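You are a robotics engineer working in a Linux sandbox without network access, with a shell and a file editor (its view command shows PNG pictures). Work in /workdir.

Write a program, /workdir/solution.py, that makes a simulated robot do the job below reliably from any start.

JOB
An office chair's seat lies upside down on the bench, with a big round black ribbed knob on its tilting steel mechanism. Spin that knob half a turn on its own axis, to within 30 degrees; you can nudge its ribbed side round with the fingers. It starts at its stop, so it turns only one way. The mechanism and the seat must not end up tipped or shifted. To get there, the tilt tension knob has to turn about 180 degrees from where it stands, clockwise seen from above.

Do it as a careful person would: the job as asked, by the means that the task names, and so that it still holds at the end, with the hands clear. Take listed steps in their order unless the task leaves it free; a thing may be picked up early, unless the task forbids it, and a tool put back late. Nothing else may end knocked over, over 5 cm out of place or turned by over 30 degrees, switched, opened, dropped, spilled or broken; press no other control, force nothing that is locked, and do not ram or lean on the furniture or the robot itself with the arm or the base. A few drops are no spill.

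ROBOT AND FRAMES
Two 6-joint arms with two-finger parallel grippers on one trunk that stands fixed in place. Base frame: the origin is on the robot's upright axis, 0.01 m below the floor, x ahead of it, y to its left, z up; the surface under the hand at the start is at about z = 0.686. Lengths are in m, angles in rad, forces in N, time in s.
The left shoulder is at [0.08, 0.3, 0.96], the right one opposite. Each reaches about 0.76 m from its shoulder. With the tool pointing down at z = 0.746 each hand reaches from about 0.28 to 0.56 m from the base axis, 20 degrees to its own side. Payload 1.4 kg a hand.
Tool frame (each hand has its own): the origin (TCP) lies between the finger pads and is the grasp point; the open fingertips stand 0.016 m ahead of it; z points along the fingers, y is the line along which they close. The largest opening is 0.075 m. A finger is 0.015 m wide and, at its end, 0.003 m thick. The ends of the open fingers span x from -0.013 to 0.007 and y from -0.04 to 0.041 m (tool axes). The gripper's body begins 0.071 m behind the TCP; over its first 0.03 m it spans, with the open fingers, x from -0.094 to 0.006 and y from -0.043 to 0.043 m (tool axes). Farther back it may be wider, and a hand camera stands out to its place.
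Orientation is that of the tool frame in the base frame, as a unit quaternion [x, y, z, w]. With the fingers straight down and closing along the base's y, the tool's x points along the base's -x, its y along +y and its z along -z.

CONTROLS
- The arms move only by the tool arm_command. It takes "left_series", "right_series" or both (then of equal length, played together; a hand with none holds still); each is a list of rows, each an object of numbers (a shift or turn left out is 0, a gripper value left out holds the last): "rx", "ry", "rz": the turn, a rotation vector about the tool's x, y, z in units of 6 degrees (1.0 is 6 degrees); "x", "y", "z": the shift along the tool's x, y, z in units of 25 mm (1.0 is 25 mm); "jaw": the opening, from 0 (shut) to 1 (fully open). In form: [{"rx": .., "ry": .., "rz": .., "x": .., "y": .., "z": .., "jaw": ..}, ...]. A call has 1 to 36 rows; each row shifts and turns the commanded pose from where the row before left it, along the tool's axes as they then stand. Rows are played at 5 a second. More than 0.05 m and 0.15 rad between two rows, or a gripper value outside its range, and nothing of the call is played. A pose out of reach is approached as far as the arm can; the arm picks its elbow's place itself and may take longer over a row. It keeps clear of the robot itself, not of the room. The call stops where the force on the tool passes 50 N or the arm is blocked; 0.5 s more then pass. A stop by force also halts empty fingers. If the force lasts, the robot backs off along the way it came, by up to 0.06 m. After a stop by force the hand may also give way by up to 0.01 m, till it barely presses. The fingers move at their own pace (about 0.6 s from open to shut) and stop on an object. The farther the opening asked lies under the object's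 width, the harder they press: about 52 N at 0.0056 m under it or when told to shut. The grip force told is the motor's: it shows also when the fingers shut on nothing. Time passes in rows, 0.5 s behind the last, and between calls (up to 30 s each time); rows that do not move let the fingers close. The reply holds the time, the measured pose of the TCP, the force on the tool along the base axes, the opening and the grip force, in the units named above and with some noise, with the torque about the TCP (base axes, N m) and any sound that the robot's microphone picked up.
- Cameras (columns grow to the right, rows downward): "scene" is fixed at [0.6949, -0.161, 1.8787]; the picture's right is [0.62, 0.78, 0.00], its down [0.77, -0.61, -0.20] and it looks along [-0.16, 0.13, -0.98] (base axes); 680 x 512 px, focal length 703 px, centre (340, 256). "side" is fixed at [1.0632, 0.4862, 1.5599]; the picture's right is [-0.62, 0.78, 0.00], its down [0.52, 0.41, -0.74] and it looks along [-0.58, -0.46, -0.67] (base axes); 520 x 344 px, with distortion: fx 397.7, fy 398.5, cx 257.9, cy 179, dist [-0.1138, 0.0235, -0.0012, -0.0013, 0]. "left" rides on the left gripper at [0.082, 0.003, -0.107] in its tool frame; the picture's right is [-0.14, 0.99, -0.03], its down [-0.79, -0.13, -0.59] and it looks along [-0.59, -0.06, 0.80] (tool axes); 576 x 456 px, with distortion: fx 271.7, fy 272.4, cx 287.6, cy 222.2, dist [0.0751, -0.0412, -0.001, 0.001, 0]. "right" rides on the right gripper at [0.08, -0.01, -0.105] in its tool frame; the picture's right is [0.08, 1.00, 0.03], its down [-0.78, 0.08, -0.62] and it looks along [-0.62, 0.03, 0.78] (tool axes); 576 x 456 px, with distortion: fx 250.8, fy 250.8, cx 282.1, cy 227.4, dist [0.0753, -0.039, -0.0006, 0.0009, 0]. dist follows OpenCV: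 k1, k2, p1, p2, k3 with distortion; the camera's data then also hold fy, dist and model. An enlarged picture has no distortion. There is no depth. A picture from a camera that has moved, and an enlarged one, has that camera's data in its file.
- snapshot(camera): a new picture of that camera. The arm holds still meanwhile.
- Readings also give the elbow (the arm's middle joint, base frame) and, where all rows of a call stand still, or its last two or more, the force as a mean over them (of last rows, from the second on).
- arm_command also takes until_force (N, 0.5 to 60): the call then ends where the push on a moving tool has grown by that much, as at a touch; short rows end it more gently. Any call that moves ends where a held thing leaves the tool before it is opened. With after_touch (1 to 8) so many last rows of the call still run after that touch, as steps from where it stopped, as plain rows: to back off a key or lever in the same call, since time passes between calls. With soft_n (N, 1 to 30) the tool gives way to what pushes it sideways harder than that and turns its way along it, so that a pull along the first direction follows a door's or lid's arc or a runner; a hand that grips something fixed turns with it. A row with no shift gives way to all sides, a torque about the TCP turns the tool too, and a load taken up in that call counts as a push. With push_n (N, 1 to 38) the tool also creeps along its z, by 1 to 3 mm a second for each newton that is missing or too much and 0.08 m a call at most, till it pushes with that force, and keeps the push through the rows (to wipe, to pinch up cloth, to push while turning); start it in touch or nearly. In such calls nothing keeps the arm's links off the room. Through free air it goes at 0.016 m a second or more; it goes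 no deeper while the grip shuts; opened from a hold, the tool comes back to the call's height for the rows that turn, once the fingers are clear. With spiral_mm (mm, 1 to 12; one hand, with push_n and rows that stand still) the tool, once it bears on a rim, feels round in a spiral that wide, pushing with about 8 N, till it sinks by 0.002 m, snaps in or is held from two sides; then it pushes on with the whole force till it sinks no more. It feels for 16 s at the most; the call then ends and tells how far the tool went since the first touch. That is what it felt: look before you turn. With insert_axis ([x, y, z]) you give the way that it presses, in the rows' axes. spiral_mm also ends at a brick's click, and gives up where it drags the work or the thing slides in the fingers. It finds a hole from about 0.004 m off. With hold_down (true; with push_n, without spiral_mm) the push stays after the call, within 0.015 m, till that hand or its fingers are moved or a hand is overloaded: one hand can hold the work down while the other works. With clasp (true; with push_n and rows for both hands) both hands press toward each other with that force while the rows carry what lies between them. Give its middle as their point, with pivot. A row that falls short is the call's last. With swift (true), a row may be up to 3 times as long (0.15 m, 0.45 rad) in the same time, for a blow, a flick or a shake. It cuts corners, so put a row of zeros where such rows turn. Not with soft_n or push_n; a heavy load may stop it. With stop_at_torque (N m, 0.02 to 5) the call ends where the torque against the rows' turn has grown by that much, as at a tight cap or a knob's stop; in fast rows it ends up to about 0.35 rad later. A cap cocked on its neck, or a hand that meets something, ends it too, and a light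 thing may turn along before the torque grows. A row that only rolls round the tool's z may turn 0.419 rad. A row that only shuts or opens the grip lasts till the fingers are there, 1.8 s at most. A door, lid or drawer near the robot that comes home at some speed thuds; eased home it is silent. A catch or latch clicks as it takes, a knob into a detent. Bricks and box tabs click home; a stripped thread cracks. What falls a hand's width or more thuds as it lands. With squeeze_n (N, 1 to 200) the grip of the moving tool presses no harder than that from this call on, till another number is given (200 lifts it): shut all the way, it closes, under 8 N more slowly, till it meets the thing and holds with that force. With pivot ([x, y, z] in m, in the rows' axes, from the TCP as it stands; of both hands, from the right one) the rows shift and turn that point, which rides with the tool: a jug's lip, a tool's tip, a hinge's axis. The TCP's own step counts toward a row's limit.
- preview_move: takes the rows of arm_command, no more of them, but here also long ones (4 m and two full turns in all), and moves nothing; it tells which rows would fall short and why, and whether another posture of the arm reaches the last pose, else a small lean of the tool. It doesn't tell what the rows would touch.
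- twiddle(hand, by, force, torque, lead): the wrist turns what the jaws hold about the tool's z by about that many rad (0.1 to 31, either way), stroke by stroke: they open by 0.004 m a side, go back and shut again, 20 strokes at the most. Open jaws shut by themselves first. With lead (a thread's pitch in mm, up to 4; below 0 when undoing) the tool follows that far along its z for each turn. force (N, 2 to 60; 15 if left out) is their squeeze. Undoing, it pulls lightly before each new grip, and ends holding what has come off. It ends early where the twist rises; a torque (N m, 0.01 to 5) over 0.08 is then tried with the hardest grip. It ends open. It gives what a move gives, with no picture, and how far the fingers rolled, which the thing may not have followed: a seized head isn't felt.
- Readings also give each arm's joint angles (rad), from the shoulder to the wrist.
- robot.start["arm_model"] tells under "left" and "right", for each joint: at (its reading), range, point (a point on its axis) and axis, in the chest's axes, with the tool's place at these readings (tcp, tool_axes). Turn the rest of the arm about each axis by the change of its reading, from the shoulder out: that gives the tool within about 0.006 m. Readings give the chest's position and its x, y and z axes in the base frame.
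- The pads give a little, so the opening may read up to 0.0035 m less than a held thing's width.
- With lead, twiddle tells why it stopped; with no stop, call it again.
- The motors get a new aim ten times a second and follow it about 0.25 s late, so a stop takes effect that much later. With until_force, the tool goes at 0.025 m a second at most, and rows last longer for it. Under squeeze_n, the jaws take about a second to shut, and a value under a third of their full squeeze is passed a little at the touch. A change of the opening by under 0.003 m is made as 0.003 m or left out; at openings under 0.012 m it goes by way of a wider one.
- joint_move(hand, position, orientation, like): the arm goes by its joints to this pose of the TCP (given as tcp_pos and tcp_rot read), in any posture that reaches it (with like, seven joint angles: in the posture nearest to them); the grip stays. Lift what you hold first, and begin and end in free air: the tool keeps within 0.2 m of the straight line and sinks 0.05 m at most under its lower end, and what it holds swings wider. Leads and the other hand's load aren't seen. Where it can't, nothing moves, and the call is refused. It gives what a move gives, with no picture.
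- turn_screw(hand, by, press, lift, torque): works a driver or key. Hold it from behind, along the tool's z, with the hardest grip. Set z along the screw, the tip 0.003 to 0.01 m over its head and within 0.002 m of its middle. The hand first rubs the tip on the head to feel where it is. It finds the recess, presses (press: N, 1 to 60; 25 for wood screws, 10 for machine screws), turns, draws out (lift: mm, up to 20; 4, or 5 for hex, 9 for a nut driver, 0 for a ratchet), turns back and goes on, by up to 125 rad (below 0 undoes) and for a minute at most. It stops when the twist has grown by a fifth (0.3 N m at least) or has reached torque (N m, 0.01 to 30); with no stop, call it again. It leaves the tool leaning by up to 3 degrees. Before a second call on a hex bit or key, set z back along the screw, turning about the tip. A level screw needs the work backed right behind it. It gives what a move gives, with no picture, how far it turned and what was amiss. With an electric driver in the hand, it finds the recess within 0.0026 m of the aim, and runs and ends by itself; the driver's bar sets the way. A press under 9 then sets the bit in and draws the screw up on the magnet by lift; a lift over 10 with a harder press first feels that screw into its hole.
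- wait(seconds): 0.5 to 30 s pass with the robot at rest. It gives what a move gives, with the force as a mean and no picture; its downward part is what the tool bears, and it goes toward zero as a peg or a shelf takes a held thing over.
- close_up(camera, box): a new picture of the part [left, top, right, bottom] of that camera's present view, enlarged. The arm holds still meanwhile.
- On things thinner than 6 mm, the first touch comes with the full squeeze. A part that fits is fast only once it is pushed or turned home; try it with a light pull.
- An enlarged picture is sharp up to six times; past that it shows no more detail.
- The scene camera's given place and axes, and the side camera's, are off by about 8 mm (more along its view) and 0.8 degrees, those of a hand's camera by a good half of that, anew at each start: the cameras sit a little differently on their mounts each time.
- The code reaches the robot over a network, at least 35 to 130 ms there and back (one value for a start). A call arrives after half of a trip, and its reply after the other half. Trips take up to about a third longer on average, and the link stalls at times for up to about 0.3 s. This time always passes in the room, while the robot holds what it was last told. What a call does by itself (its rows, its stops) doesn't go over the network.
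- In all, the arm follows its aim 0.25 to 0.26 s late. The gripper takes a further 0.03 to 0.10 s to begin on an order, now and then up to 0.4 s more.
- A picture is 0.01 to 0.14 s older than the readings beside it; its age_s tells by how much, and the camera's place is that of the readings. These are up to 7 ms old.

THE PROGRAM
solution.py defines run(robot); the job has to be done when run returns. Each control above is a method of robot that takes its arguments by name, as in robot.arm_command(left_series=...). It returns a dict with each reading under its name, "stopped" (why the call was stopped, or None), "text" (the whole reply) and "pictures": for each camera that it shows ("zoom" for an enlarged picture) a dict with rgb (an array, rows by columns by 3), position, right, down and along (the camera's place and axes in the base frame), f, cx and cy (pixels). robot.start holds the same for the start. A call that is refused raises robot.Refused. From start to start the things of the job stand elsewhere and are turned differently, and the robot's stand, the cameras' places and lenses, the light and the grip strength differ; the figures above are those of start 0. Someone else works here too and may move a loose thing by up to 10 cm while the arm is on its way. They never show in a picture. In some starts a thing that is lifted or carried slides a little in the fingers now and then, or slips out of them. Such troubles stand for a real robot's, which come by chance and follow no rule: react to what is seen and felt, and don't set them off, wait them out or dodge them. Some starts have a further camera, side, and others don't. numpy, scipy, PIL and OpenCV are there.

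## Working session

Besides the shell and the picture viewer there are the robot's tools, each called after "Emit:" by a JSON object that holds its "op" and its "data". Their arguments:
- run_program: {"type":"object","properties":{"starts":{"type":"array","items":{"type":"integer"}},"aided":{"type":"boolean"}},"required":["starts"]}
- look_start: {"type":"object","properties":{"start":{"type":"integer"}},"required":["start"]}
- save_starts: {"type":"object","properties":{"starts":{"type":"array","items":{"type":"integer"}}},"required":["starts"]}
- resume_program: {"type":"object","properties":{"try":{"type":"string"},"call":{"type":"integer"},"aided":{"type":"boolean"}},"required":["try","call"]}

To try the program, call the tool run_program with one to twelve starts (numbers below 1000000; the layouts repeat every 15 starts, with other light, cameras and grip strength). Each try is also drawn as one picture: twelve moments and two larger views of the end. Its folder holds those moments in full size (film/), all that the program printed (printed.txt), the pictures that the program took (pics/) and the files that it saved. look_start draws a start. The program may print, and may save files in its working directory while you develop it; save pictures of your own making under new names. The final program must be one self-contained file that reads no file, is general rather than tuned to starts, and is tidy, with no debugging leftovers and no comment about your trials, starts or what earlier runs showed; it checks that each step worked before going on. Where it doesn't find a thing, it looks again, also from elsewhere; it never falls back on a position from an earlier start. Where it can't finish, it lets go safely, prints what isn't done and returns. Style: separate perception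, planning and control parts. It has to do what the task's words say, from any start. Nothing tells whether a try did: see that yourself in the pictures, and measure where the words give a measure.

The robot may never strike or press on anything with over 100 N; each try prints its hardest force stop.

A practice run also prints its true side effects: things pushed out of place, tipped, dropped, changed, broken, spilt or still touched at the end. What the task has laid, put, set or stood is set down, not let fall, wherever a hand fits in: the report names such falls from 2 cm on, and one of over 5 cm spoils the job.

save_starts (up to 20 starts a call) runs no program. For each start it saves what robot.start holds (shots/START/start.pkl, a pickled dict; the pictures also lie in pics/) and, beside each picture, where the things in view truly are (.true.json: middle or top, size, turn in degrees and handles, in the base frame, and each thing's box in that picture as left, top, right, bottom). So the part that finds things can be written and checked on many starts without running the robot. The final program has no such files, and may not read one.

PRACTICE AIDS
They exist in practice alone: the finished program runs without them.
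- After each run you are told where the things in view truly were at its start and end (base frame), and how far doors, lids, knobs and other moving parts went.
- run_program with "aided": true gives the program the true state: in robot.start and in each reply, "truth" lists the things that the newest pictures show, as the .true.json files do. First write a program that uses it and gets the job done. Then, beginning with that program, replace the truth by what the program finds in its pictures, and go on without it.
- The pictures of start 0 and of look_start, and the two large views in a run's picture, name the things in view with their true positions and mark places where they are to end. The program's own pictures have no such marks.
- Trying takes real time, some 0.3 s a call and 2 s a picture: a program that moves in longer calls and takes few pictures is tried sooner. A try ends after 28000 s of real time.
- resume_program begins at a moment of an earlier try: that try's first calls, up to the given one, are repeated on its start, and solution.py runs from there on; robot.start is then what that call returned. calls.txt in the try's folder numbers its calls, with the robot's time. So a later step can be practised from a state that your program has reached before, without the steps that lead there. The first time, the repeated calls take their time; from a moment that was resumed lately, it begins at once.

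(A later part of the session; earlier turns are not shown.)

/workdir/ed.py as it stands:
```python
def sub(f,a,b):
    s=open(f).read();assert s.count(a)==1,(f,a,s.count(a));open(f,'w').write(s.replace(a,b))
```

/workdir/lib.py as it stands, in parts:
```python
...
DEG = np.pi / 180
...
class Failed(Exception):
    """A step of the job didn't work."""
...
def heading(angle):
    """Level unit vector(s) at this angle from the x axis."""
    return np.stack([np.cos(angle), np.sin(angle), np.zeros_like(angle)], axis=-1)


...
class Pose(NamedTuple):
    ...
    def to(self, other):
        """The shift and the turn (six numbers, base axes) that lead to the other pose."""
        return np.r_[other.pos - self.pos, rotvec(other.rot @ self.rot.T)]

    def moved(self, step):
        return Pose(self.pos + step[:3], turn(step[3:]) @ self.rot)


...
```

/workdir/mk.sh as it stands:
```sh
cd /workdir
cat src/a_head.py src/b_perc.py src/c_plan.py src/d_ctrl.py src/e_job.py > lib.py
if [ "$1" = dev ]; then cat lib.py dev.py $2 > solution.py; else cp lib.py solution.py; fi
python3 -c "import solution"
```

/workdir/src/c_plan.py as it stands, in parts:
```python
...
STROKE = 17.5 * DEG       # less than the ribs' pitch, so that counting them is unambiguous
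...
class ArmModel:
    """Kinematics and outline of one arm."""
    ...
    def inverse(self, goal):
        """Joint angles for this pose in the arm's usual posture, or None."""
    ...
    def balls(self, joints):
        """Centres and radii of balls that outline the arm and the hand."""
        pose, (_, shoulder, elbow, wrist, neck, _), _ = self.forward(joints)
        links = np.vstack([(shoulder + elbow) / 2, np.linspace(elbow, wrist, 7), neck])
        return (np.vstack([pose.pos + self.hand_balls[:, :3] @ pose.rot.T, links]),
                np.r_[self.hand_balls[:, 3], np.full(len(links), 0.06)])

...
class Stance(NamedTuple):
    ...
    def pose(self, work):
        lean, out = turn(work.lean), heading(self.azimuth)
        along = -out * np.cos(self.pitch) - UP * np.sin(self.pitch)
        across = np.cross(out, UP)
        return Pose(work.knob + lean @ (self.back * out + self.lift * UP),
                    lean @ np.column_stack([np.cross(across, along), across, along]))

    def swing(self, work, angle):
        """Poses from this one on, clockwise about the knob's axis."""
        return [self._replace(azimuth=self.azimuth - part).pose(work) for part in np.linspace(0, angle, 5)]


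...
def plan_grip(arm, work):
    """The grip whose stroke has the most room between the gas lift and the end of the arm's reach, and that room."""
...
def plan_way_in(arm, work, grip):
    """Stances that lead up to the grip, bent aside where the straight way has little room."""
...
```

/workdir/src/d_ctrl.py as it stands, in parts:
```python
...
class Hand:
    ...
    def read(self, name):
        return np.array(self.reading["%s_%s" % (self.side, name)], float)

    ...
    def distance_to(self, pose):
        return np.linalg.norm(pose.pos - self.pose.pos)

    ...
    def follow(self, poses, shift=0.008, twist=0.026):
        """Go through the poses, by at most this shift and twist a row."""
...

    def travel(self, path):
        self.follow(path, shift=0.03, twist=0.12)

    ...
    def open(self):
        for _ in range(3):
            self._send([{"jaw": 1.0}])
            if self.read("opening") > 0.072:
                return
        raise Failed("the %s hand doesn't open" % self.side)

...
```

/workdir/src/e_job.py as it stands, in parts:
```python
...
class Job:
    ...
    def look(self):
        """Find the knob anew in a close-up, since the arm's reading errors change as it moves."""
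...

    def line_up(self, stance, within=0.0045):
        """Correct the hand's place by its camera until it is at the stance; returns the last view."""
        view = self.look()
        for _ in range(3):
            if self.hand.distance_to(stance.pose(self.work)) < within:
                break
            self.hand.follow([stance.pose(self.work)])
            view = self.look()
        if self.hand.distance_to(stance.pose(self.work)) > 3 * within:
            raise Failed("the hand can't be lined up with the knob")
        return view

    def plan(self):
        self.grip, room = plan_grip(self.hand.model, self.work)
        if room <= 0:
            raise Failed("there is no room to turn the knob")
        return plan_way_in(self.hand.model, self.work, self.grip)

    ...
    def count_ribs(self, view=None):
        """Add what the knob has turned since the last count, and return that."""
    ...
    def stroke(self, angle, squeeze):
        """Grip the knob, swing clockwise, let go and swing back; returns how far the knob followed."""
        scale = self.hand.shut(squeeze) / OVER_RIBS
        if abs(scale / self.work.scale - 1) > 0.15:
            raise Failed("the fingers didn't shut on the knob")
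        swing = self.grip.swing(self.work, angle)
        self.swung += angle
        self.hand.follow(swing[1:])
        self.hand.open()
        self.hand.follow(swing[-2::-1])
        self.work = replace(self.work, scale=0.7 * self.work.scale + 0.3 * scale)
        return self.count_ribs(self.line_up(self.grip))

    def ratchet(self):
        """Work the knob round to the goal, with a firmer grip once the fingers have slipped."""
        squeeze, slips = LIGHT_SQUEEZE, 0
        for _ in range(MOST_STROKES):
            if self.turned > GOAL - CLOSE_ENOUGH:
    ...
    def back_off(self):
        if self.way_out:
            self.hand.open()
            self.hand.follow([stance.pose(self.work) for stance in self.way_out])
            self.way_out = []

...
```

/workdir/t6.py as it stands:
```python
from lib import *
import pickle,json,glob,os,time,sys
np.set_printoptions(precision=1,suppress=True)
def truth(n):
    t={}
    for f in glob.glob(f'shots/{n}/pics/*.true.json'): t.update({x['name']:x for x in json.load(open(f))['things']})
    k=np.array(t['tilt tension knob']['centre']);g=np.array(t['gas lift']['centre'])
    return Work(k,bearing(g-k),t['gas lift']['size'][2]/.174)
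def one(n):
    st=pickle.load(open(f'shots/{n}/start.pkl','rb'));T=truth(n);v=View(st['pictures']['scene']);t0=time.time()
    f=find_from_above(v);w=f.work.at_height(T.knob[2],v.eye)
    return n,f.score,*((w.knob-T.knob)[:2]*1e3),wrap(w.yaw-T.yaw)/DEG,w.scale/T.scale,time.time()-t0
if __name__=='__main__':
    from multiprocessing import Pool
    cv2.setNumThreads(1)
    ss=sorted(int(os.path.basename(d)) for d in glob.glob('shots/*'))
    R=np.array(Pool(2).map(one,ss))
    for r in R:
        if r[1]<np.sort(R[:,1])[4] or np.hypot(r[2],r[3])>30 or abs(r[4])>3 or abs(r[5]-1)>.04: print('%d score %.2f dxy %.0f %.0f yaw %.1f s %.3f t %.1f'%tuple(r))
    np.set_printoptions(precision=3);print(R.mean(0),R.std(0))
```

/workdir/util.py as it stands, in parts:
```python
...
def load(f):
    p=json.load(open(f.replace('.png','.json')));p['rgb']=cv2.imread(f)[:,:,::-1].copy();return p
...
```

```bash
cd /workdir && cp -r src src_v13 && cat ed.py && python3 - <<'E'
from ed import sub
sub('src/c_plan.py','''    def swing(self, work, angle):
        """Poses from this one on, clockwise about the knob's axis."""
        return [self._replace(azimuth=self.azimuth - part).pose(work) for part in np.linspace(0, angle, 5)]
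''','''    def swing(self, angle):
        """Stances from this one on, clockwise about the knob's axis."""
        count = 2 + int(angle / (5 * DEG))
        return [self._replace(azimuth=self.azimuth - part) for part in np.linspace(0, angle, count)]
''')
sub('src/d_ctrl.py','''    def travel(self, path):
''','''    def home_in(self, poses):
        """Follow the poses through free air, and allow from now on for what the hand misses the last one by."""
        self.follow(poses)
        self.aim = self.aim.moved(0.7 * poses[-1].to(self.pose))

    def travel(self, path):
''')
a=open('src/e_job.py').read()
i=a.index('    def line_up(');j=a.index('    def plan(self)')
a=a[:i]+'''    def poses(self, stances):
        return [stance.pose(self.work) for stance in stances]

    def line_up(self, way):
        """Go from the first stance to the last and check by the camera; returns its view.

        Friction and play spoil small corrections, so after a miss the whole last leg is taken again.
        """
        within = 0.0045 + 0.1 * way[-1].back
        for stances in [way[1:]] + 3 * [way[-2:]]:
            self.hand.home_in(self.poses(stances))
            view = self.look()
            miss = self.hand.distance_to(way[-1].pose(self.work))
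            if miss < within:
                break
        if miss > 2.5 * within:
            raise Failed("the hand can't be lined up with the knob")
        return view

'''+a[j:]
open('src/e_job.py','w').write(a)
sub('src/e_job.py','''            self.hand.follow([stance.pose(self.work)])
            self.line_up(stance, within=0.003 + 0.1 * stance.back)
            self.way_out.insert(0, stance)
        self.hand.follow([self.grip.pose(self.work)])
        self.count_ribs(self.line_up(self.grip))
''','''            self.line_up([self.way_out[0], stance])
            self.way_out.insert(0, stance)
        self.count_ribs(self.line_up([self.way_out[0], self.grip]))
''')
sub('src/e_job.py','''        swing = self.grip.swing(self.work, angle)
        self.swung += angle
        self.hand.follow(swing[1:])
        self.hand.open()
        self.hand.follow(swing[-2::-1])
        self.work = replace(self.work, scale=0.7 * self.work.scale + 0.3 * scale)
        return self.count_ribs(self.line_up(self.grip))
''','''        self.work = replace(self.work, scale=0.7 * self.work.scale + 0.3 * scale)
        swing = self.grip.swing(angle)
        self.swung += angle
        self.hand.follow(self.poses(swing[1:]))
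        self.hand.open()
        return self.count_ribs(self.line_up(swing[::-1]))
''')
sub('src/e_job.py','''self.hand.follow([stance.pose(self.work) for stance in self.way_out])''','''self.hand.follow(self.poses(self.way_out))''')
E
sh mk.sh dev
```

```text
def sub(f,a,b):
    s=open(f).read();assert s.count(a)==1,(f,a,s.count(a));open(f,'w').write(s.replace(a,b))
```

Emit:
{"op": "run_program", "data": {"starts": [0,12,13,9,2,7], "aided": true}}

```text
start 0: the program ran to its end; ended at 146 s after 73 calls; force stops 0; side effects: none; picture: runs/014_start0/film.png
truly, at the start (base frame, m): tilt tension knob middle [0.585, -0.04, 0.839], turned to 0.0 degrees (shut 0.0, open 720.0); chair seat middle [0.536, -0.012, 0.728], turned 61.0 degrees; left-hand loop armrest middle [0.487, -0.511, 0.741], turned -113.0 degrees; seat height lever middle [0.611, 0.176, 0.802], turned to -0.0 degrees (shut 0.0, open 9.0); machine screw middle [0.513, -0.093, 0.763], turned -129.0 degrees; machine screw middle [0.465, -0.481, 0.691], turned -146.0 degrees; machine screw middle [0.458, -0.504, 0.691], turned 102.0 degrees; small trim screw middle [0.505, -0.484, 0.688], turned -91.0 degrees; machine screw middle [0.44, -0.539, 0.691], turned 72.0 degrees; machine screw middle [0.482, -0.536, 0.691], turned -8.0 degrees; right-hand loop armrest middle [0.453, -0.545, 0.728], turned -115.0 degrees; gas lift middle [0.511, 0.001, 0.888], turned 45.0 degrees; tilt housing middle [0.548, -0.019, 0.788], turned to -0.0 degrees (shut 0.0, open 10.0); chair tilt mechanism middle [0.531, -0.01, 0.777], turned 61.0 degrees; small trim screw middle [0.466, -0.582, 0.688], turned -161.0 degrees; long cross-head screwdriver middle [0.686, 0.024, 0.77], turned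 137.0 degrees
truly, at the end (base frame, m): tilt tension knob middle [0.584, -0.041, 0.839], turned to 181.2 degrees (shut 0.0, open 720.0); chair seat middle [0.536, -0.012, 0.728], turned 61.0 degrees; seat height lever middle [0.611, 0.175, 0.802], turned to -0.0 degrees (shut 0.0, open 9.0); gas lift middle [0.51, 0.001, 0.888], turned 45.0 degrees; gas lift outer tube middle [0.51, 0.001, 1.064], slid to -0.0 (shut 0.0, open 0.097); long cross-head screwdriver middle [0.686, 0.024, 0.77], turned 137.0 degrees; chair tilt mechanism middle [0.53, -0.011, 0.777], turned 61.0 degrees; tilt housing middle [0.547, -0.02, 0.788], turned to -0.0 degrees (shut 0.0, open 10.0); machine screw middle [0.513, -0.093, 0.763], turned -129.0 degrees; left-hand loop armrest middle [0.487, -0.511, 0.741], turned -113.0 degrees; machine screw middle [0.651, -0.02, 0.768], turned 61.0 degrees; machine screw middle [0.465, -0.481, 0.691], turned -146.0 degrees; machine screw middle [0.458, -0.504, 0.691], turned 102.0 degrees; right-hand loop armrest middle [0.453, -0.545, 0.728], turned -115.0 degrees; machine screw middle [0.44, -0.539, 0.691], turned 72.0 degrees
truly, parts that move: tilt tension knob turns from 0 (shut) to 720 (open) degrees: 0 at the start, 0 to 181.3 on the way, 181.2 at the end; seat height lever turns from 0 (shut) to 9 (open) degrees: -0 at the start, -0 to -0 on the way, -0 at the end; tilt housing turns from 0 (shut) to 10 (open) degrees: -0 at the start, -0 to -0 on the way, -0 at the end; gas lift outer tube slides from 0 (shut) to 97 (open) mm: -0 at the start, -0 to -0 on the way, -0 at the end
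The knob is turned by 179 degrees clockwise. The mechanism stayed in place.

start 12: the program ran to its end; ended at 148 s after 70 calls; force stops 0; side effects: none; picture: runs/014_start12/film.png
truly, at the start (base frame, m): tilt tension knob middle [0.591, 0.035, 0.8], turned to 0.0 degrees (shut 0.0, open 720.0); chair seat middle [0.541, 0.056, 0.692], turned 67.0 degrees; left-hand loop armrest middle [0.533, -0.436, 0.706], turned -108.0 degrees; gas lift outer tube middle [0.516, 0.067, 1.015], slid to -0.0 (shut 0.0, open 0.093); machine screw middle [0.518, -0.399, 0.657], turned -141.0 degrees; machine screw middle [0.514, -0.422, 0.657], turned 108.0 degrees; right-hand loop armrest middle [0.513, -0.462, 0.693], turned -109.0 degrees; machine screw middle [0.5, -0.457, 0.657], turned 78.0 degrees; machine screw middle [0.539, -0.45, 0.657], turned -2.0 degrees; gas lift middle [0.516, 0.067, 0.847], turned 51.0 degrees; machine screw middle [0.528, -0.023, 0.726], turned -123.0 degrees; tilt housing middle [0.553, 0.051, 0.75], turned to -0.0 degrees (shut 0.0, open 10.0); chair tilt mechanism middle [0.536, 0.058, 0.74], turned 67.0 degrees; blue rag middle [0.272, -0.643, 0.655], its own corners [[0.283, -0.749, 0.655], [0.375, -0.635, 0.655], [0.263, -0.542, 0.656], [0.171, -0.656, 0.655]], 100% lying open
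truly, at the end (base frame, m): tilt tension knob middle [0.591, 0.035, 0.799], turned to 180.1 degrees (shut 0.0, open 720.0); chair seat middle [0.541, 0.056, 0.692], turned 67.0 degrees; gas lift outer tube middle [0.516, 0.066, 1.015], slid to -0.0 (shut 0.0, open 0.093); gas lift middle [0.516, 0.066, 0.847], turned 51.0 degrees; tilt housing middle [0.553, 0.051, 0.75], turned to -0.0 degrees (shut 0.0, open 10.0); chair tilt mechanism middle [0.536, 0.058, 0.74], turned 67.0 degrees; left-hand loop armrest middle [0.533, -0.436, 0.706], turned -108.0 degrees; machine screw middle [0.528, -0.023, 0.726], turned -123.0 degrees; right-hand loop armrest middle [0.513, -0.462, 0.693], turned -109.0 degrees
truly, parts that move: tilt tension knob turns from 0 (shut) to 720 (open) degrees: 0 at the start, 0 to 180.1 on the way, 180.1 at the end; gas lift outer tube slides from 0 (shut) to 93 (open) mm: -0 at the start, -0 to -0 on the way, -0 at the end; tilt housing turns from 0 (shut) to 10 (open) degrees: -0 at the start, -0 to -0 on the way, -0 at the end; seat height lever turns from 0 (shut) to 9 (open) degrees: -0 at the start, -0 to -0 on the way, -0 at the end
The knob is turned by 178 degrees clockwise. The mechanism stayed in place.

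start 13: the program ran to its end; ended at 149 s after 68 calls; force stops 0; side effects: none; picture: runs/014_start13/film.png
truly, at the start (base frame, m): tilt tension knob middle [0.628, -0.062, 0.801], turned to 0.0 degrees (shut 0.0, open 720.0); chair seat middle [0.582, -0.033, 0.693], turned 58.0 degrees; gas lift outer tube middle [0.558, -0.019, 1.019], slid to -0.0 (shut 0.0, open 0.094); gas lift middle [0.558, -0.019, 0.849], turned 42.0 degrees; machine screw middle [0.556, -0.11, 0.727], turned -132.0 degrees; tilt housing middle [0.593, -0.04, 0.752], turned to -0.0 degrees (shut 0.0, open 10.0)
truly, at the end (base frame, m): tilt tension knob middle [0.627, -0.063, 0.801], turned to 180.8 degrees (shut 0.0, open 720.0); chair seat middle [0.582, -0.033, 0.693], turned 58.0 degrees; gas lift outer tube middle [0.557, -0.019, 1.019], slid to -0.0 (shut 0.0, open 0.094); gas lift middle [0.557, -0.019, 0.849], turned 42.0 degrees; left-hand loop armrest middle [0.507, -0.513, 0.707], turned -116.0 degrees; machine screw middle [0.556, -0.11, 0.727], turned -132.0 degrees
truly, parts that move: tilt tension knob turns from 0 (shut) to 720 (open) degrees: 0 at the start, 0 to 180.8 on the way, 180.8 at the end; gas lift outer tube slides from 0 (shut) to 94 (open) mm: -0 at the start, -0 to -0 on the way, -0 at the end; tilt housing turns from 0 (shut) to 10 (open) degrees: -0 at the start, -0 to -0 on the way, -0 at the end; seat height lever turns from 0 (shut) to 9 (open) degrees: -0 at the start, -0 to -0 on the way, -0 at the end
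The knob is turned by 179 degrees clockwise. The mechanism stayed in place.

start 9: the program ran to its end; ended at 164 s after 75 calls; force stops 0; side effects: none; picture: runs/014_start9/film.png
truly, at the start (base frame, m): tilt tension knob middle [0.668, 0.009, 0.914], turned to 0.0 degrees (shut 0.0, open 720.0); chair seat middle [0.615, 0.043, 0.79], turned 58.0 degrees; left-hand loop armrest middle [0.527, -0.504, 0.806], turned -116.0 degrees; machine screw middle [0.505, -0.469, 0.749], turned -150.0 degrees; machine screw middle [0.496, -0.494, 0.749], turned 98.0 degrees; machine screw middle [0.473, -0.531, 0.749], turned 68.0 degrees; right-hand loop armrest middle [0.487, -0.539, 0.791], turned -119.0 degrees; machine screw middle [0.52, -0.53, 0.749], turned -12.0 degrees; seat height lever middle [0.71, 0.245, 0.873], turned to -0.0 degrees (shut 0.0, open 9.0); machine screw middle [0.585, -0.046, 0.829], turned -146.0 degrees; gas lift middle [0.588, 0.059, 0.968], turned 42.0 degrees; chair tilt mechanism middle [0.61, 0.046, 0.845], turned 58.0 degrees; tilt housing middle [0.628, 0.034, 0.857], turned to -0.0 degrees (shut 0.0, open 10.0); long cross-head screwdriver middle [0.783, 0.073, 0.837], turned 134.0 degrees; gas lift outer tube middle [0.588, 0.059, 1.161], slid to -0.0 (shut 0.0, open 0.107); machine screw middle [0.742, 0.027, 0.835], turned 58.0 degrees
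truly, at the end (base frame, m): tilt tension knob middle [0.667, 0.009, 0.913], turned to 182.5 degrees (shut 0.0, open 720.0); chair seat middle [0.615, 0.043, 0.79], turned 58.0 degrees; seat height lever middle [0.711, 0.244, 0.873], turned to -0.0 degrees (shut 0.0, open 9.0); gas lift middle [0.588, 0.059, 0.968], turned 42.0 degrees; chair tilt mechanism middle [0.61, 0.045, 0.845], turned 58.0 degrees; tilt housing middle [0.628, 0.034, 0.857], turned to -0.0 degrees (shut 0.0, open 10.0); left-hand loop armrest middle [0.527, -0.504, 0.806], turned -116.0 degrees; machine screw middle [0.505, -0.469, 0.749], turned -150.0 degrees; long cross-head screwdriver middle [0.783, 0.073, 0.837], turned 134.0 degrees; machine screw middle [0.585, -0.046, 0.829], turned -146.0 degrees; machine screw middle [0.496, -0.494, 0.749], turned 98.0 degrees; right-hand loop armrest middle [0.487, -0.539, 0.791], turned -119.0 degrees; machine screw middle [0.473, -0.531, 0.749], turned 68.0 degrees; gas lift outer tube middle [0.588, 0.059, 1.161], slid to -0.0 (shut 0.0, open 0.107); machine screw middle [0.52, -0.53, 0.749], turned -12.0 degrees; machine screw middle [0.742, 0.027, 0.835], turned 58.0 degrees
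truly, parts that move: tilt tension knob turns from 0 (shut) to 720 (open) degrees: 0 at the start, 0 to 182.5 on the way, 182.5 at the end; seat height lever turns from 0 (shut) to 9 (open) degrees: -0 at the start, -0 to -0 on the way, -0 at the end; tilt housing turns from 0 (shut) to 10 (open) degrees: -0 at the start, -0 to -0 on the way, -0 at the end; gas lift outer tube slides from 0 (shut) to 107 (open) mm: -0 at the start, -0 to -0 on the way, -0 at the end
The knob is turned by 184 degrees clockwise. The mechanism stayed in place.

start 2: the program ran to its end; ended at 156 s after 73 calls; force stops 0; side effects: none; picture: runs/014_start2/film.png
truly, at the start (base frame, m): tilt tension knob middle [0.67, 0.019, 0.887], turned to 0.0 degrees (shut 0.0, open 720.0); chair seat middle [0.62, 0.052, 0.768], turned 57.0 degrees; left-hand loop armrest middle [0.53, -0.474, 0.783], turned -117.0 degrees; machine screw middle [0.51, -0.44, 0.729], turned -150.0 degrees; machine screw middle [0.5, -0.464, 0.729], turned 98.0 degrees; machine screw middle [0.478, -0.5, 0.729], turned 68.0 degrees; right-hand loop armrest middle [0.492, -0.507, 0.768], turned -119.0 degrees; machine screw middle [0.523, -0.499, 0.729], turned -12.0 degrees; gas lift middle [0.594, 0.068, 0.939], turned 41.0 degrees; seat height lever middle [0.714, 0.246, 0.847], turned to -0.0 degrees (shut 0.0, open 9.0); machine screw middle [0.59, -0.033, 0.806], turned -141.0 degrees; chair tilt mechanism middle [0.615, 0.055, 0.821], turned 57.0 degrees; tilt housing middle [0.632, 0.044, 0.832], turned to -0.0 degrees (shut 0.0, open 10.0); gas lift outer tube middle [0.594, 0.068, 1.125], slid to -0.0 (shut 0.0, open 0.103); long cross-head screwdriver middle [0.782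, 0.079, 0.813], turned 133.0 degrees; blue rag middle [0.195, -0.66, 0.727], its own corners [[0.187, -0.777, 0.727], [0.308, -0.67, 0.727], [0.204, -0.548, 0.728], [0.083, -0.655, 0.727]], 100% lying open
truly, at the end (base frame, m): tilt tension knob middle [0.67, 0.019, 0.886], turned to 180.2 degrees (shut 0.0, open 720.0); chair seat middle [0.62, 0.052, 0.768], turned 57.0 degrees; gas lift middle [0.594, 0.068, 0.939], turned 41.0 degrees; seat height lever middle [0.714, 0.245, 0.847], turned to -0.0 degrees (shut 0.0, open 9.0); chair tilt mechanism middle [0.615, 0.054, 0.821], turned 57.0 degrees; tilt housing middle [0.632, 0.043, 0.832], turned to -0.0 degrees (shut 0.0, open 10.0); left-hand loop armrest middle [0.53, -0.474, 0.783], turned -117.0 degrees; gas lift outer tube middle [0.594, 0.068, 1.125], slid to -0.0 (shut 0.0, open 0.103); machine screw middle [0.59, -0.033, 0.806], turned -141.0 degrees; long cross-head screwdriver middle [0.782, 0.079, 0.813], turned 133.0 degrees; machine screw middle [0.51, -0.44, 0.729], turned -150.0 degrees; right-hand loop armrest middle [0.492, -0.507, 0.768], turned -119.0 degrees; machine screw middle [0.5, -0.464, 0.729], turned 98.0 degrees; machine screw middle [0.478, -0.5, 0.729], turned 68.0 degrees; machine screw middle [0.523, -0.499, 0.729], turned -12.0 degrees; machine screw middle [0.742, 0.035, 0.811], turned 57.0 degrees
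truly, parts that move: tilt tension knob turns from 0 (shut) to 720 (open) degrees: 0 at the start, 0 to 180.2 on the way, 180.2 at the end; seat height lever turns from 0 (shut) to 9 (open) degrees: -0 at the start, -0 to -0 on the way, -0 at the end; tilt housing turns from 0 (shut) to 10 (open) degrees: -0 at the start, -0 to -0 on the way, -0 at the end; gas lift outer tube slides from 0 (shut) to 103 (open) mm: -0 at the start, -0 to -0 on the way, -0 at the end
The knob is turned by 179 degrees clockwise. The mechanism stayed in place.

start 7: the program ran to its end; ended at 150 s after 73 calls; force stops 0; side effects: none; picture: runs/014_start7/film.png
truly, at the start (base frame, m): tilt tension knob middle [0.549, -0.01, 0.907], turned to 0.0 degrees (shut 0.0, open 720.0); chair seat middle [0.59, -0.057, 0.784], turned -139.0 degrees; seat height lever middle [0.441, -0.223, 0.866], turned to -0.0 degrees (shut 0.0, open 9.0); long cross-head screwdriver middle [0.42, -0.037, 0.831], turned -63.0 degrees; castor wheel middle [0.295, 0.564, 0.848], turned to 0.0 degrees (shut 0.0, open 360.0); chair castor middle [0.311, 0.572, 0.825], turned 128.0 degrees; castor wheel middle [0.323, 0.586, 0.848], turned to 0.0 degrees (shut 0.0, open 360.0); flat washer middle [0.46, 0.554, 0.739], turned 142.0 degrees; flat washer middle [0.409, 0.564, 0.739], turned 143.0 degrees; machine screw middle [0.473, -0.005, 0.829], turned -139.0 degrees; tilt housing middle [0.58, -0.045, 0.851], turned to -0.0 degrees (shut 0.0, open 10.0); gas lift middle [0.611, -0.08, 0.961], turned -155.0 degrees; chair tilt mechanism middle [0.594, -0.061, 0.839], turned -139.0 degrees; flat washer middle [0.388, 0.62, 0.739], turned -174.0 degrees; castor wheel middle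 [0.486, 0.656, 0.782], turned to -0.0 degrees (shut 0.0, open 360.0); machine screw middle [0.644, 0.019, 0.823], turned 23.0 degrees
truly, at the end (base frame, m): tilt tension knob middle [0.549, -0.009, 0.907], turned to 180.7 degrees (shut 0.0, open 720.0); chair seat middle [0.59, -0.057, 0.784], turned -139.0 degrees; seat height lever middle [0.441, -0.222, 0.866], turned to -0.0 degrees (shut 0.0, open 9.0); long cross-head screwdriver middle [0.42, -0.037, 0.831], turned -63.0 degrees; machine screw middle [0.473, -0.005, 0.829], turned -139.0 degrees; tilt housing middle [0.58, -0.045, 0.851], turned to -0.0 degrees (shut 0.0, open 10.0); gas lift middle [0.611, -0.08, 0.961], turned -155.0 degrees; chair tilt mechanism middle [0.594, -0.061, 0.839], turned -139.0 degrees; castor wheel middle [0.295, 0.564, 0.848], turned to 0.0 degrees (shut 0.0, open 360.0); chair castor middle [0.311, 0.572, 0.825], turned 128.0 degrees; castor wheel middle [0.323, 0.586, 0.848], turned to 0.0 degrees (shut 0.0, open 360.0); gas lift outer tube middle [0.611, -0.08, 1.155], slid to -0.0 (shut 0.0, open 0.107); machine screw middle [0.644, 0.019, 0.823], turned 23.0 degrees
truly, parts that move: tilt tension knob turns from 0 (shut) to 720 (open) degrees: 0 at the start, 0 to 180.7 on the way, 180.7 at the end; seat height lever turns from 0 (shut) to 9 (open) degrees: -0 at the start, -0 to -0 on the way, -0 at the end; castor wheel turns from 0 (shut) to 360 (open) degrees: 0 at the start, 0 to 0 on the way, 0 at the end; castor wheel turns from 0 (shut) to 360 (open) degrees: 0 at the start, 0 to 0 on the way, 0 at the end; tilt housing turns from 0 (shut) to 10 (open) degrees: -0 at the start, -0 to -0 on the way, -0 at the end; castor wheel turns from 0 (shut) to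 360 (open) degrees: -0 at the start, -0 to -0 on the way, -0 at the end; gas lift outer tube slides from 0 (shut) to 107 (open) mm: -0 at the start, -0 to -0 on the way, -0 at the end
The knob is turned by 182 degrees clockwise. The mechanism stayed in place.
```

```bash
cd /workdir && python3 summ2.py 'runs/014*'; cat > t17.py <<'E'
import sys,re,glob
for d in sorted(sum([glob.glob(a) for a in sys.argv[1:]],[])):
    out=[]
    for l in open(d+'/log.txt'):
        m=re.search(r'close (\S+).*back/side/up \[(.*?)\]',l)
        if m: out.append('%.0f,%.0f,%.0f'%tuple(float(x) for x in m.group(2).split()))
        elif 'ribs' in l: out.append('|')
    print(d[5:],' '.join(out))
E
python3 t17.py 'runs/014*'
```

```text
014_start0    n11 calls53 open/s 58.2±0.4 grip 20 Tz 0.02/0.09 F 12 s 1.000>0.996 err [ 2.5  0.  -0.6] [3.4 1.7 1.9] look ['0.42'] close 0.41 ribs 0.42
014_start2    n11 calls53 open/s 58.3±0.3 grip 18 Tz 0.12/0.19 F 16 s 0.991>1.001 err [2.9 0.4 0.2] [1.8 2.5 1.7] look ['0.44'] close 0.47 ribs 0.69
014_start7    n11 calls53 open/s 58.4±0.4 grip 21 Tz 0.15/0.26 F 11 s 1.004>1.002 err [ 2.8  0.1 -0.7] [2.6 2.  3.1] look ['0.44'] close 0.53 ribs 0.55
014_start9    n11 calls54 open/s 58.2±0.5 grip 17 Tz 0.16/0.29 F 18 s 1.002>1.001 err [ 2.4  0.1 -0.4] [4.5 2.2 3.1] look ['0.37'] close 0.47 ribs 0.69
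014_start12   n10 calls50 open/s 58.3±0.5 grip 20 Tz 0.13/0.26 F 18 s 1.034>1.005 err [ 1.8 -0.6 -0.5] [5.7 1.2 2.3] look ['0.42'] close 0.51 ribs 0.69
014_start13   n10 calls49 open/s 58.4±0.5 grip 20 Tz 0.11/0.21 F 17 s 0.999>1.005 err [ 2.5 -0.3 -0.9] [4.4 1.9 3.3] look ['0.45'] close 0.49 ribs 0.61
014_start0 102,-1,39 63,-4,7 36,3,-3 4,2,1 | -0,-0,1 | 2,0,-1 | 2,0,-1 | 3,-0,-1 | 3,-0,-1 | 2,-1,-1 | 2,-1,-0 | 4,0,-2 | 3,-1,-1 | 1,-0,-1 | 4,2,0 | 98,-0,27 |
014_start12 87,2,14 65,-3,2 32,5,-4 2,-1,1 | -3,-1,2 3,-1,-2 | 2,-1,0 | 2,0,-0 | 1,-1,-1 | 3,-1,-1 | 3,-0,-0 | 1,-1,-2 | 2,-1,-1 | 2,-0,-1 | 3,-1,-1 | 99,2,27 |
014_start13 85,2,23 60,1,6 34,1,0 4,0,1 | -1,1,-1 | 2,-2,2 | 3,-0,-1 | 2,0,-3 | 3,1,-2 | 2,-1,0 | 3,-2,-0 | 2,-1,-1 | 3,1,-3 | 3,-1,-2 | 98,-1,29 |
014_start2 91,6,34 63,0,5 33,1,1 5,1,1 | 1,2,-1 | 2,0,0 | 3,-0,-0 | 3,-0,0 | 3,1,0 | 4,-1,-0 | 3,0,0 | 3,0,-2 | 3,0,2 | 4,0,0 | 2,1,1 | 98,0,24 |
014_start7 86,-4,21 61,-2,4 34,1,-2 3,2,0 | 3,1,-3 | 3,-1,-1 | 2,-1,0 | 3,0,-1 | 3,1,-0 | 2,0,0 | 4,-1,-2 | 0,1,-0 | 4,-1,0 | 3,1,-1 | 3,0,-1 | 92,-4,37 |
014_start9 99,9,28 63,1,8 34,1,2 5,2,-3 | -2,1,-1 4,1,-1 | 3,-1,1 | 3,-0,-0 | 2,-0,-1 | 4,2,2 | 1,-2,-1 | 3,0,-0 | 2,0,0 | 2,-1,-1 | 3,2,1 | 2,-1,0 | 96,-2,33 |
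```

```bash
cd /workdir && cat t14.py; head -5 t14.txt; cat util.py | head -50; python3 - <<'E'
import json,glob
t=json.load(open(glob.glob('shots/7/pics/*scene*.true.json')[0]))
t=t if isinstance(t,list) else t.get('things',t)
for x in t:
    if 'driver' in x['name']: print(x)
E
```

```text
# planner check on all saved starts, with disturbed estimates
from t6 import *
_pp=plan_path;M=[]
def plan_path(a,*r):
    p=_pp(a,*r);M.append('%d/%.0f'%(len(p),1e3*min(clearance(a,a.inverse(x),TT[0]) for x in p)));return p
TT=[0]
def one(n):
    M.clear();TT[0]=truth(n)
    st=pickle.load(open(f'shots/{n}/start.pkl','rb'));T=truth(n);rng=np.random.default_rng(n)
    eye=np.array(st['pictures']['scene']['position']);arms=[ArmModel(st,s) for s in ('left','right')]
    S=Sighting('scene',eye,replace(T,knob=T.knob+rng.normal(0,.01,3)).at_height(.86,eye));obs=S.candidates(3);t0=time.time()
    plans=[(*plan_grip(a,w),a) for a in arms for w in obs];t1=time.time()-t0
    g,_,a=max(plans,key=lambda p:p[1]);o=[b for b in arms if b is not a][0];ob=o.balls(o.rest)
    out='%3d %s t%.0f rooms %s'%(n,a.side,t1,np.array([p[1]*1e3 for p in plans]).round().astype(int))
    lo=[plan_lookout(a,obs,Stance(g.azimuth,*l)) for l in LOOKOUTS];out+=' lo '+''.join('-' if l is None else '+' for l in lo)
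    try:
        l=[x for x in lo if x][0];plan_path(a,a.rest,l,obs,ob)
        W=Work(T.knob+rng.normal(0,.008,3),T.yaw+rng.normal(0,.03),T.scale*rng.normal(1,.015),(*rng.normal(0,3*DEG,2),0))
        g,room=plan_grip(a,W);way=plan_way_in(a,W,g);out+=' room %.0f p%.0f az %s %s'%(room*1e3,g.pitch/DEG,np.array([s.azimuth/DEG%360 for s in way+[g]]).round().astype(int),np.array([room_at(a,s.pose(W),[W])*1e3 for s in way]).round().astype(int))
        plan_path(a,a.inverse(l),way[0].pose(W),[replace(W,lean=(0,0,0.))],ob);plan_path(a,a.inverse(way[0].pose(W)),plan_rest(a),[replace(W,lean=(0,0,0.))],ob)
        out+=' survey '+' '.join('%.0f'%(room_at(b,plan_rest(b),[T])*1e3) for b in arms)
    except Exception as e: out+=' FAIL '+str(e)
    return out+' paths '+' '.join(M)
if __name__=='__main__':
    from multiprocessing import Pool
    cv2.setNumThreads(1)
    ss=sorted(int(os.path.basename(d)) for d in glob.glob('shots/*'))
    open('t14.txt','w').write('\n'.join(Pool(2).map(one,ss))+'\n')
  0 right t3 rooms [ -6 -11 -11  26  14   6] lo +++ room 16 p20 az [261 261 261 261] [40 21 16] survey 21 21 paths 25/117 11/55 14/79
  1 right t4 rooms [-11 -11  -9  16   6  -2] lo ++- room 14 p24 az [267 267 270 270] [28 22 17] survey 21 21 paths 20/81 8/46 20/69
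  2 right t5 rooms [ -9 -12 -10  20  16   6] lo ++- room 19 p20 az [254 254 254 254] [49 24 19] survey 21 21 paths 27/74 12/52 17/70
  3 right t4 rooms [-45 -45 -47  28  24  15] lo ++- room 21 p24 az [251 254 254 254] [29 27 28] survey 21 21 paths 13/33 6/80 16/97
  4 right t4 rooms [-17 -14 -12  26  20  13] lo ++- room 17 p20 az [248 248 248 248] [47 22 17] survey 21 21 paths 11/56 10/66 14/86
import numpy as np, cv2, json
def load(f):
    p=json.load(open(f.replace('.png','.json')));p['rgb']=cv2.imread(f)[:,:,::-1].copy();return p
def pr(p,X):
    R=np.array([p['right'],p['down'],p['along']]);c=(np.atleast_2d(X)-p['position'])@R.T
    K=np.array([[p['f'],0,p['cx']],[0,p.get('fy',p['f']),p['cy']],[0,0,1.]])
    return cv2.projectPoints(c,np.zeros(3),np.zeros(3),K,np.array(p.get('dist',np.zeros(5)),float))[0][:,0]
def gam(i,g=.6): return (255*(i/255.)**g).astype(np.uint8)
def level_view(p,X,half=.06,n=720):
    # image on the upright plane through X that faces the camera
    X=np.array(X);d=X-p['position'];d[2]=0;d/=np.linalg.norm(d);r=np.cross(d,[0,0,1])
    a=np.linspace(-half,half,n);U,V=np.meshgrid(a,-a)
    P=X+U[...,None]*r+V[...,None]*np.array([0,0,1]);uv=pr(p,P.reshape(-1,3)).reshape(n,n,2).astype(np.float32)
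    return cv2.remap(p['rgb'],uv[...,0],uv[...,1],cv2.INTER_CUBIC)
def top_view(p,X,half=.06,n=720):
    a=np.linspace(-half,half,n);U,V=np.meshgrid(a,-a)
    P=np.array(X)+np.dstack([U,V,0*U]);uv=pr(p,P.reshape(-1,3)).reshape(n,n,2).astype(np.float32)
    return cv2.remap(p['rgb'],uv[...,0],uv[...,1],cv2.INTER_CUBIC)
def grid(i,step=60):
    i=i.copy()
    for a in range(0,i.shape[0],step):
        for b in range(0,i.shape[1],step): cv2.circle(i,(b,a),1,(255,0,0),-1)
    cv2.circle(i,(i.shape[1]//2,i.shape[0]//2),3,(0,255,0),-1)
    return i
def save(f,i): cv2.imwrite(f,i[:,:,::-1])
{'name': 'long cross-head screwdriver', 'centre': [0.42, -0.037, 0.831], 'size': [0.034, 0.034, 0.223], 'yaw': -63.0, 'tilt': 88, 'foot_top_z': [0.81, 0.852], 'box': [310, 266, 417, 342]}
```

```bash
cd /workdir && cat > t18.py <<'E'
from t6 import *
import json
def things(n):
    T={}
    for f in glob.glob(f'shots/{n}/pics/*.true.json'):
        t=json.load(open(f));t=t if isinstance(t,list) else t.get('things',t)
        for x in t: T[(x['name'],tuple(x.get('centre',[])))]=x
    return list(T.values())
def one(n):
    st=pickle.load(open(f'shots/{n}/start.pkl','rb'));T=truth(n);arms=[ArmModel(st,s) for s in ('left','right')]
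    g,room,a=max([(*plan_grip(a,T),a) for a in arms],key=lambda p:p[1])
    B=[a.balls(a.inverse(s.pose(T))) for s in plan_way_in(a,T,g)+g.swing(STROKE)];C=np.vstack([b[0] for b in B]);R=np.hstack([b[1] for b in B])
    out=[]
    for x in things(n):
        if any(k in x['name'] for k in ('tilt','gas lift','seat')) or 'size' not in x: continue
        c=np.array(x['centre'])
        if 'driver' in x['name']:
            P=c+np.linspace(-1,1,21)[:,None]*(x['size'][2]/2-.01)*heading(x['yaw']*DEG)
            D=np.linalg.norm(C[:,None]-P,axis=2)-R[:,None]-.017;d=D.min();nm='driver@%d'%(D.min(0).argmin()-10)
        else:
            r=max(x['size'])/2;top=x.get('foot_top_z',[0,c[2]+r])[1]
            d=(np.maximum(np.linalg.norm(C[:,:2]-c[:2],axis=1)-r,C[:,2]-top)-R).min();nm=x['name']
        if d<.03: out.append('%s %.0f'%(nm,d*1e3))
    return '%d(%d) p%.0f r%.0f low%.0f %s'%(n,n%15,g.pitch/DEG,room*1e3,((C[:,2]-R).min()-T.knob[2])*1e3,out) if out else ''
if __name__=='__main__':
    from multiprocessing import Pool
    cv2.setNumThreads(1)
    ss=sorted(int(os.path.basename(d)) for d in glob.glob('shots/*'))
    print('\n'.join(filter(None,Pool(2).map(one,ss))))
E
time python3 t18.py
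```

```text
6(6) p20 r11 low-60 ['left-hand loop armrest 24']
9(9) p20 r16 low-58 ['machine screw 25']
24(9) p20 r16 low-59 ['machine screw 28']
27(12) p24 r9 low-54 ['left-hand loop armrest 30']
28(13) p24 r10 low-54 ['left-hand loop armrest 30']
39(9) p20 r16 low-56 ['machine screw 28']
42(12) p20 r10 low-61 ['left-hand loop armrest 26']
43(13) p20 r16 low-56 ['left-hand loop armrest 28']
47(2) p20 r15 low-60 ['machine screw 30']
51(6) p24 r9 low-54 ['left-hand loop armrest 30']
54(9) p20 r16 low-65 ['machine screw 27']
57(12) p20 r10 low-61 ['left-hand loop armrest 25']
60(0) p20 r14 low-60 ['left-hand loop armrest 28']
66(6) p20 r12 low-56 ['left-hand loop armrest 28']
69(9) p20 r16 low-60 ['machine screw 29']
73(13) p20 r12 low-60 ['left-hand loop armrest 24']
real	0m51.143s
user	1m38.842s
sys	0m0.220s
```

View /workdir/runs/014_start7/film.png

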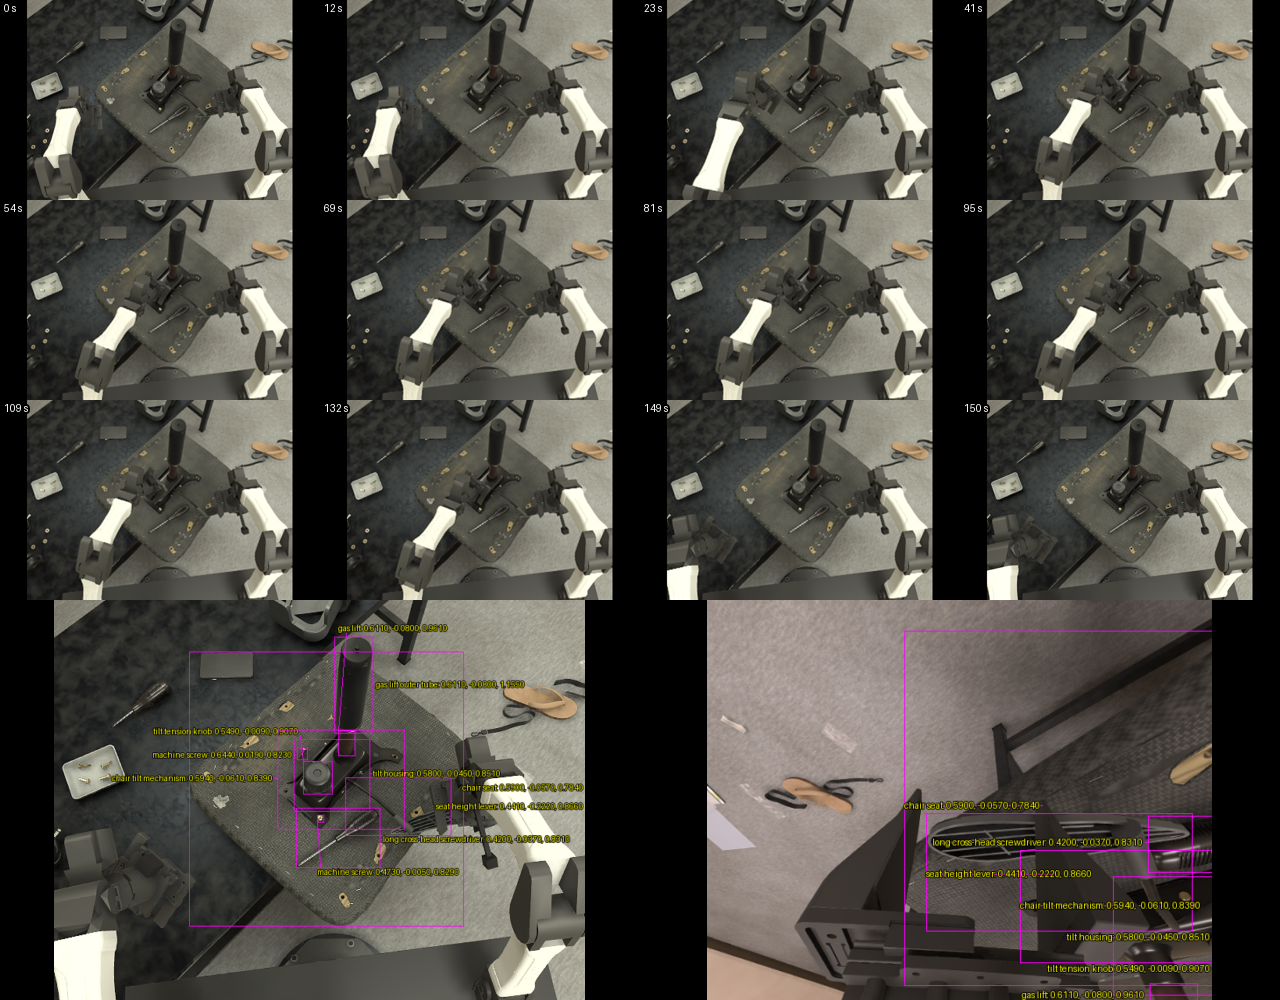

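```bash
cd /workdir && cat > t19.py <<'E'
from lib import *
import pickle,glob,os,sys
rows=[]
for n in sorted(int(os.path.basename(d)) for d in glob.glob('shots/*')):
    st=pickle.load(open(f'shots/{n}/start.pkl','rb'));side='left' if n%15==7 else 'right'
    r=[n]
    for cam in (side,'scene'):
        g=np.asarray(st['pictures'][cam]['rgb'],np.float32).mean(2)
        noise=np.median(np.abs(g-cv2.GaussianBlur(g,(0,0),1.2)))*1.48
        gr=lambda s:np.hypot(*np.gradient(cv2.GaussianBlur(g,(0,0),s)))
        a,b=gr(.5),gr(2);m=a>np.percentile(a,99)
        r+=[np.percentile(g,15),np.median(g),noise,np.median(a[m]/b[m])]
    rows.append(r)
R=np.array(rows);np.set_printoptions(precision=2,suppress=True,linewidth=200)
for k,name,sg in [(1,'dark15',1),(2,'median',1),(3,'noise',-1),(4,'sharp',1),(6,'scene median',1),(7,'scene noise',-1),(8,'scene sharp',1)]:
    o=np.argsort(sg*R[:,k]);print(name,' '.join('%d:%.2f'%(R[i,0],R[i,k]) for i in o[:8]),'| med %.2f other end %.2f'%(np.median(R[:,k]),R[o[-1],k]))
print(R[[0,11,7,12]])
E
python3 t19.py; grep -n "close 0.3" runs/013_start11/log.txt runs/013_start0/log.txt| cut -c1-140; ls runs/013_start11/pics | head -40 | tr '\n' ' '
```

```text
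dark15 44:18.67 10:21.67 55:22.00 40:25.67 29:26.00 24:26.67 4:26.67 70:26.67 | med 34.67 other end 57.00
median 44:42.67 97:45.00 52:47.33 55:49.00 82:49.33 67:49.67 10:52.00 34:53.33 | med 65.00 other end 94.67
noise 16:2.98 72:2.87 73:2.82 57:2.76 63:2.75 26:2.68 49:2.65 18:2.64 | med 1.76 other end 0.97
sharp 66:1.80 74:1.86 62:1.86 42:1.87 61:1.88 50:1.89 127:1.92 47:1.94 | med 2.45 other end 3.17
scene median 55:58.00 24:61.33 19:63.00 21:63.67 23:64.00 51:64.33 68:64.33 25:64.67 | med 80.83 other end 125.33
scene noise 61:5.04 66:4.83 31:4.68 112:4.53 46:4.46 9:4.35 3:4.22 97:4.20 | med 3.00 other end 2.03
scene sharp 40:2.65 59:2.69 28:2.71 30:2.72 72:2.74 2:2.75 54:2.76 42:2.76 | med 3.24 other end 3.99
[[ 0.   36.   66.67  2.01  3.1  43.67 83.67  2.75  3.99]
 [11.   47.33 88.    2.24  3.11 54.   99.    3.74  3.44]
 [ 7.   38.   57.67  1.2   2.54 42.33 81.67  3.    3.1 ]
 [12.   39.   67.67  1.67  2.01 44.67 84.33  3.09  3.16]]
runs/013_start11/log.txt:34:    close 0.38 [537.7 -66.0 791.7] yaw 142.0 s 0.954 [-7.3 -1.5] TCP back/side/up [ 2.6  1.5 -1.7]
runs/013_start11/log.txt:40:    close 0.36 [537.6 -65.5 791.0] yaw 141.4 s 0.955 [-7.8 -2.6] TCP back/side/up [ 3.5  2.5 -2.4]
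runs/013_start11/log.txt:46:    close 0.34 [538.3 -67.5 790.1] yaw 142.0 s 0.952 [-9.9 -2.8] TCP back/side/up [ 1.4  2.3 -2.0]
runs/013_start11/log.txt:47:    close 0.37 [537.9 -66.2 791.7] yaw 142.0 s 0.952 [-7.1 -1.2] TCP back/side/up [ 2.6  2.1 -3.7]
runs/013_start11/log.txt:53:    close 0.33 [537.8 -67.7 790.1] yaw 141.7 s 0.956 [-9.6 -2.1] TCP back/side/up [ 1.9  3.4 -2.2]
runs/013_start11/log.txt:54:    close 0.37 [537.6 -65.7 791.9] yaw 141.8 s 0.956 [-6.0 -0.6] TCP back/side/up [ 3.8  3.6 -4.2]
runs/013_start11/log.txt:74:    close 0.38 [537.4 -66.6 791.4] yaw 141.5 s 0.954 [-6.5 -1.2] TCP back/side/up [ 2.5  3.9 -5.2]
runs/013_start11/log.txt:76:    close 0.35 [536.3 -64.3 791.9] yaw 142.1 s 0.954 [-8.0 -2.2] TCP back/side/up [ 3.4 -0.8 -2.9]
runs/013_start11/log.txt:82:    close 0.35 [537.4 -67.7 790.3] yaw 141.7 s 0.957 [-9.3 -2.2] TCP back/side/up [-1.8  4.6 -2.5]
runs/013_start11/log.txt:84:    close 0.35 [537.1 -66.1 791.3] yaw 141.9 s 0.957 [-9.3 -2.0] TCP back/side/up [ 1.7  3.3 -1.7]
runs/013_start11/log.txt:90:    close 0.37 [537.7 -68.4 789.5] yaw 141.7 s 0.955 [-10.8  -2.8] TCP back/side/up [-0.9  4.7 -2.6]
runs/013_start11/log.txt:92:    close 0.39 [537.1 -67.4 790.3] yaw 141.8 s 0.955 [-10.2  -2.6] TCP back/side/up [ 0.3  5.3 -7.8]
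runs/013_start11/log.txt:94:    close 0.35 [536.6 -65.6 790.9] yaw 141.7 s 0.955 [-10.1  -2.4] TCP back/side/up [ 1.5  4.3 -8.5]
runs/013_start0/log.txt:98:    close 0.38 [586.8 -41.9 840.9] yaw 151.2 s 1.001 [-1.7 -2.7] TCP back/side/up [ 1.7 -0.7 -7.0]
runs/013_start0/log.txt:108:    close 0.38 [587.4 -42.5 841.0] yaw 151.1 s 1.002 [-0.6 -2.1] TCP back/side/up [-0.1 -0.2 -4.6]
runs/013_start0/log.txt:110:    close 0.39 [587.2 -42.1 841.2] yaw 151.4 s 1.002 [-0.6 -2.1] TCP back/side/up [ 0.5 -0.1 -5.5]
runs/013_start0/log.txt:112:    close 0.38 [587.3 -42.0 841.1] yaw 151.2 s 1.002 [-0.8 -2.3] TCP back/side/up [ 0.6 -0.1 -5.4]
000_left.json 000_left.png 000_right.json 000_right.png 000_scene.json 000_scene.png 000_side.json 000_side.png 001_scene.json 001_scene.png 006_scene.json 006_scene.png 007_right.json 007_right.png 010_zoom.json 010_zoom.png 013_zoom.json 013_zoom.png 015_zoom.json 015_zoom.png 017_zoom.json 017_zoom.png 024_zoom.json 024_zoom.png 031_zoom.json 031_zoom.png 037_zoom.json 037_zoom.png 044_zoom.json 044_zoom.png 045_zoom.json 045_zoom.png 051_zoom.json 051_zoom.png 052_zoom.json 052_zoom.png 055_zoom.json 055_zoom.png 061_zoom.json 061_zoom.png 
```

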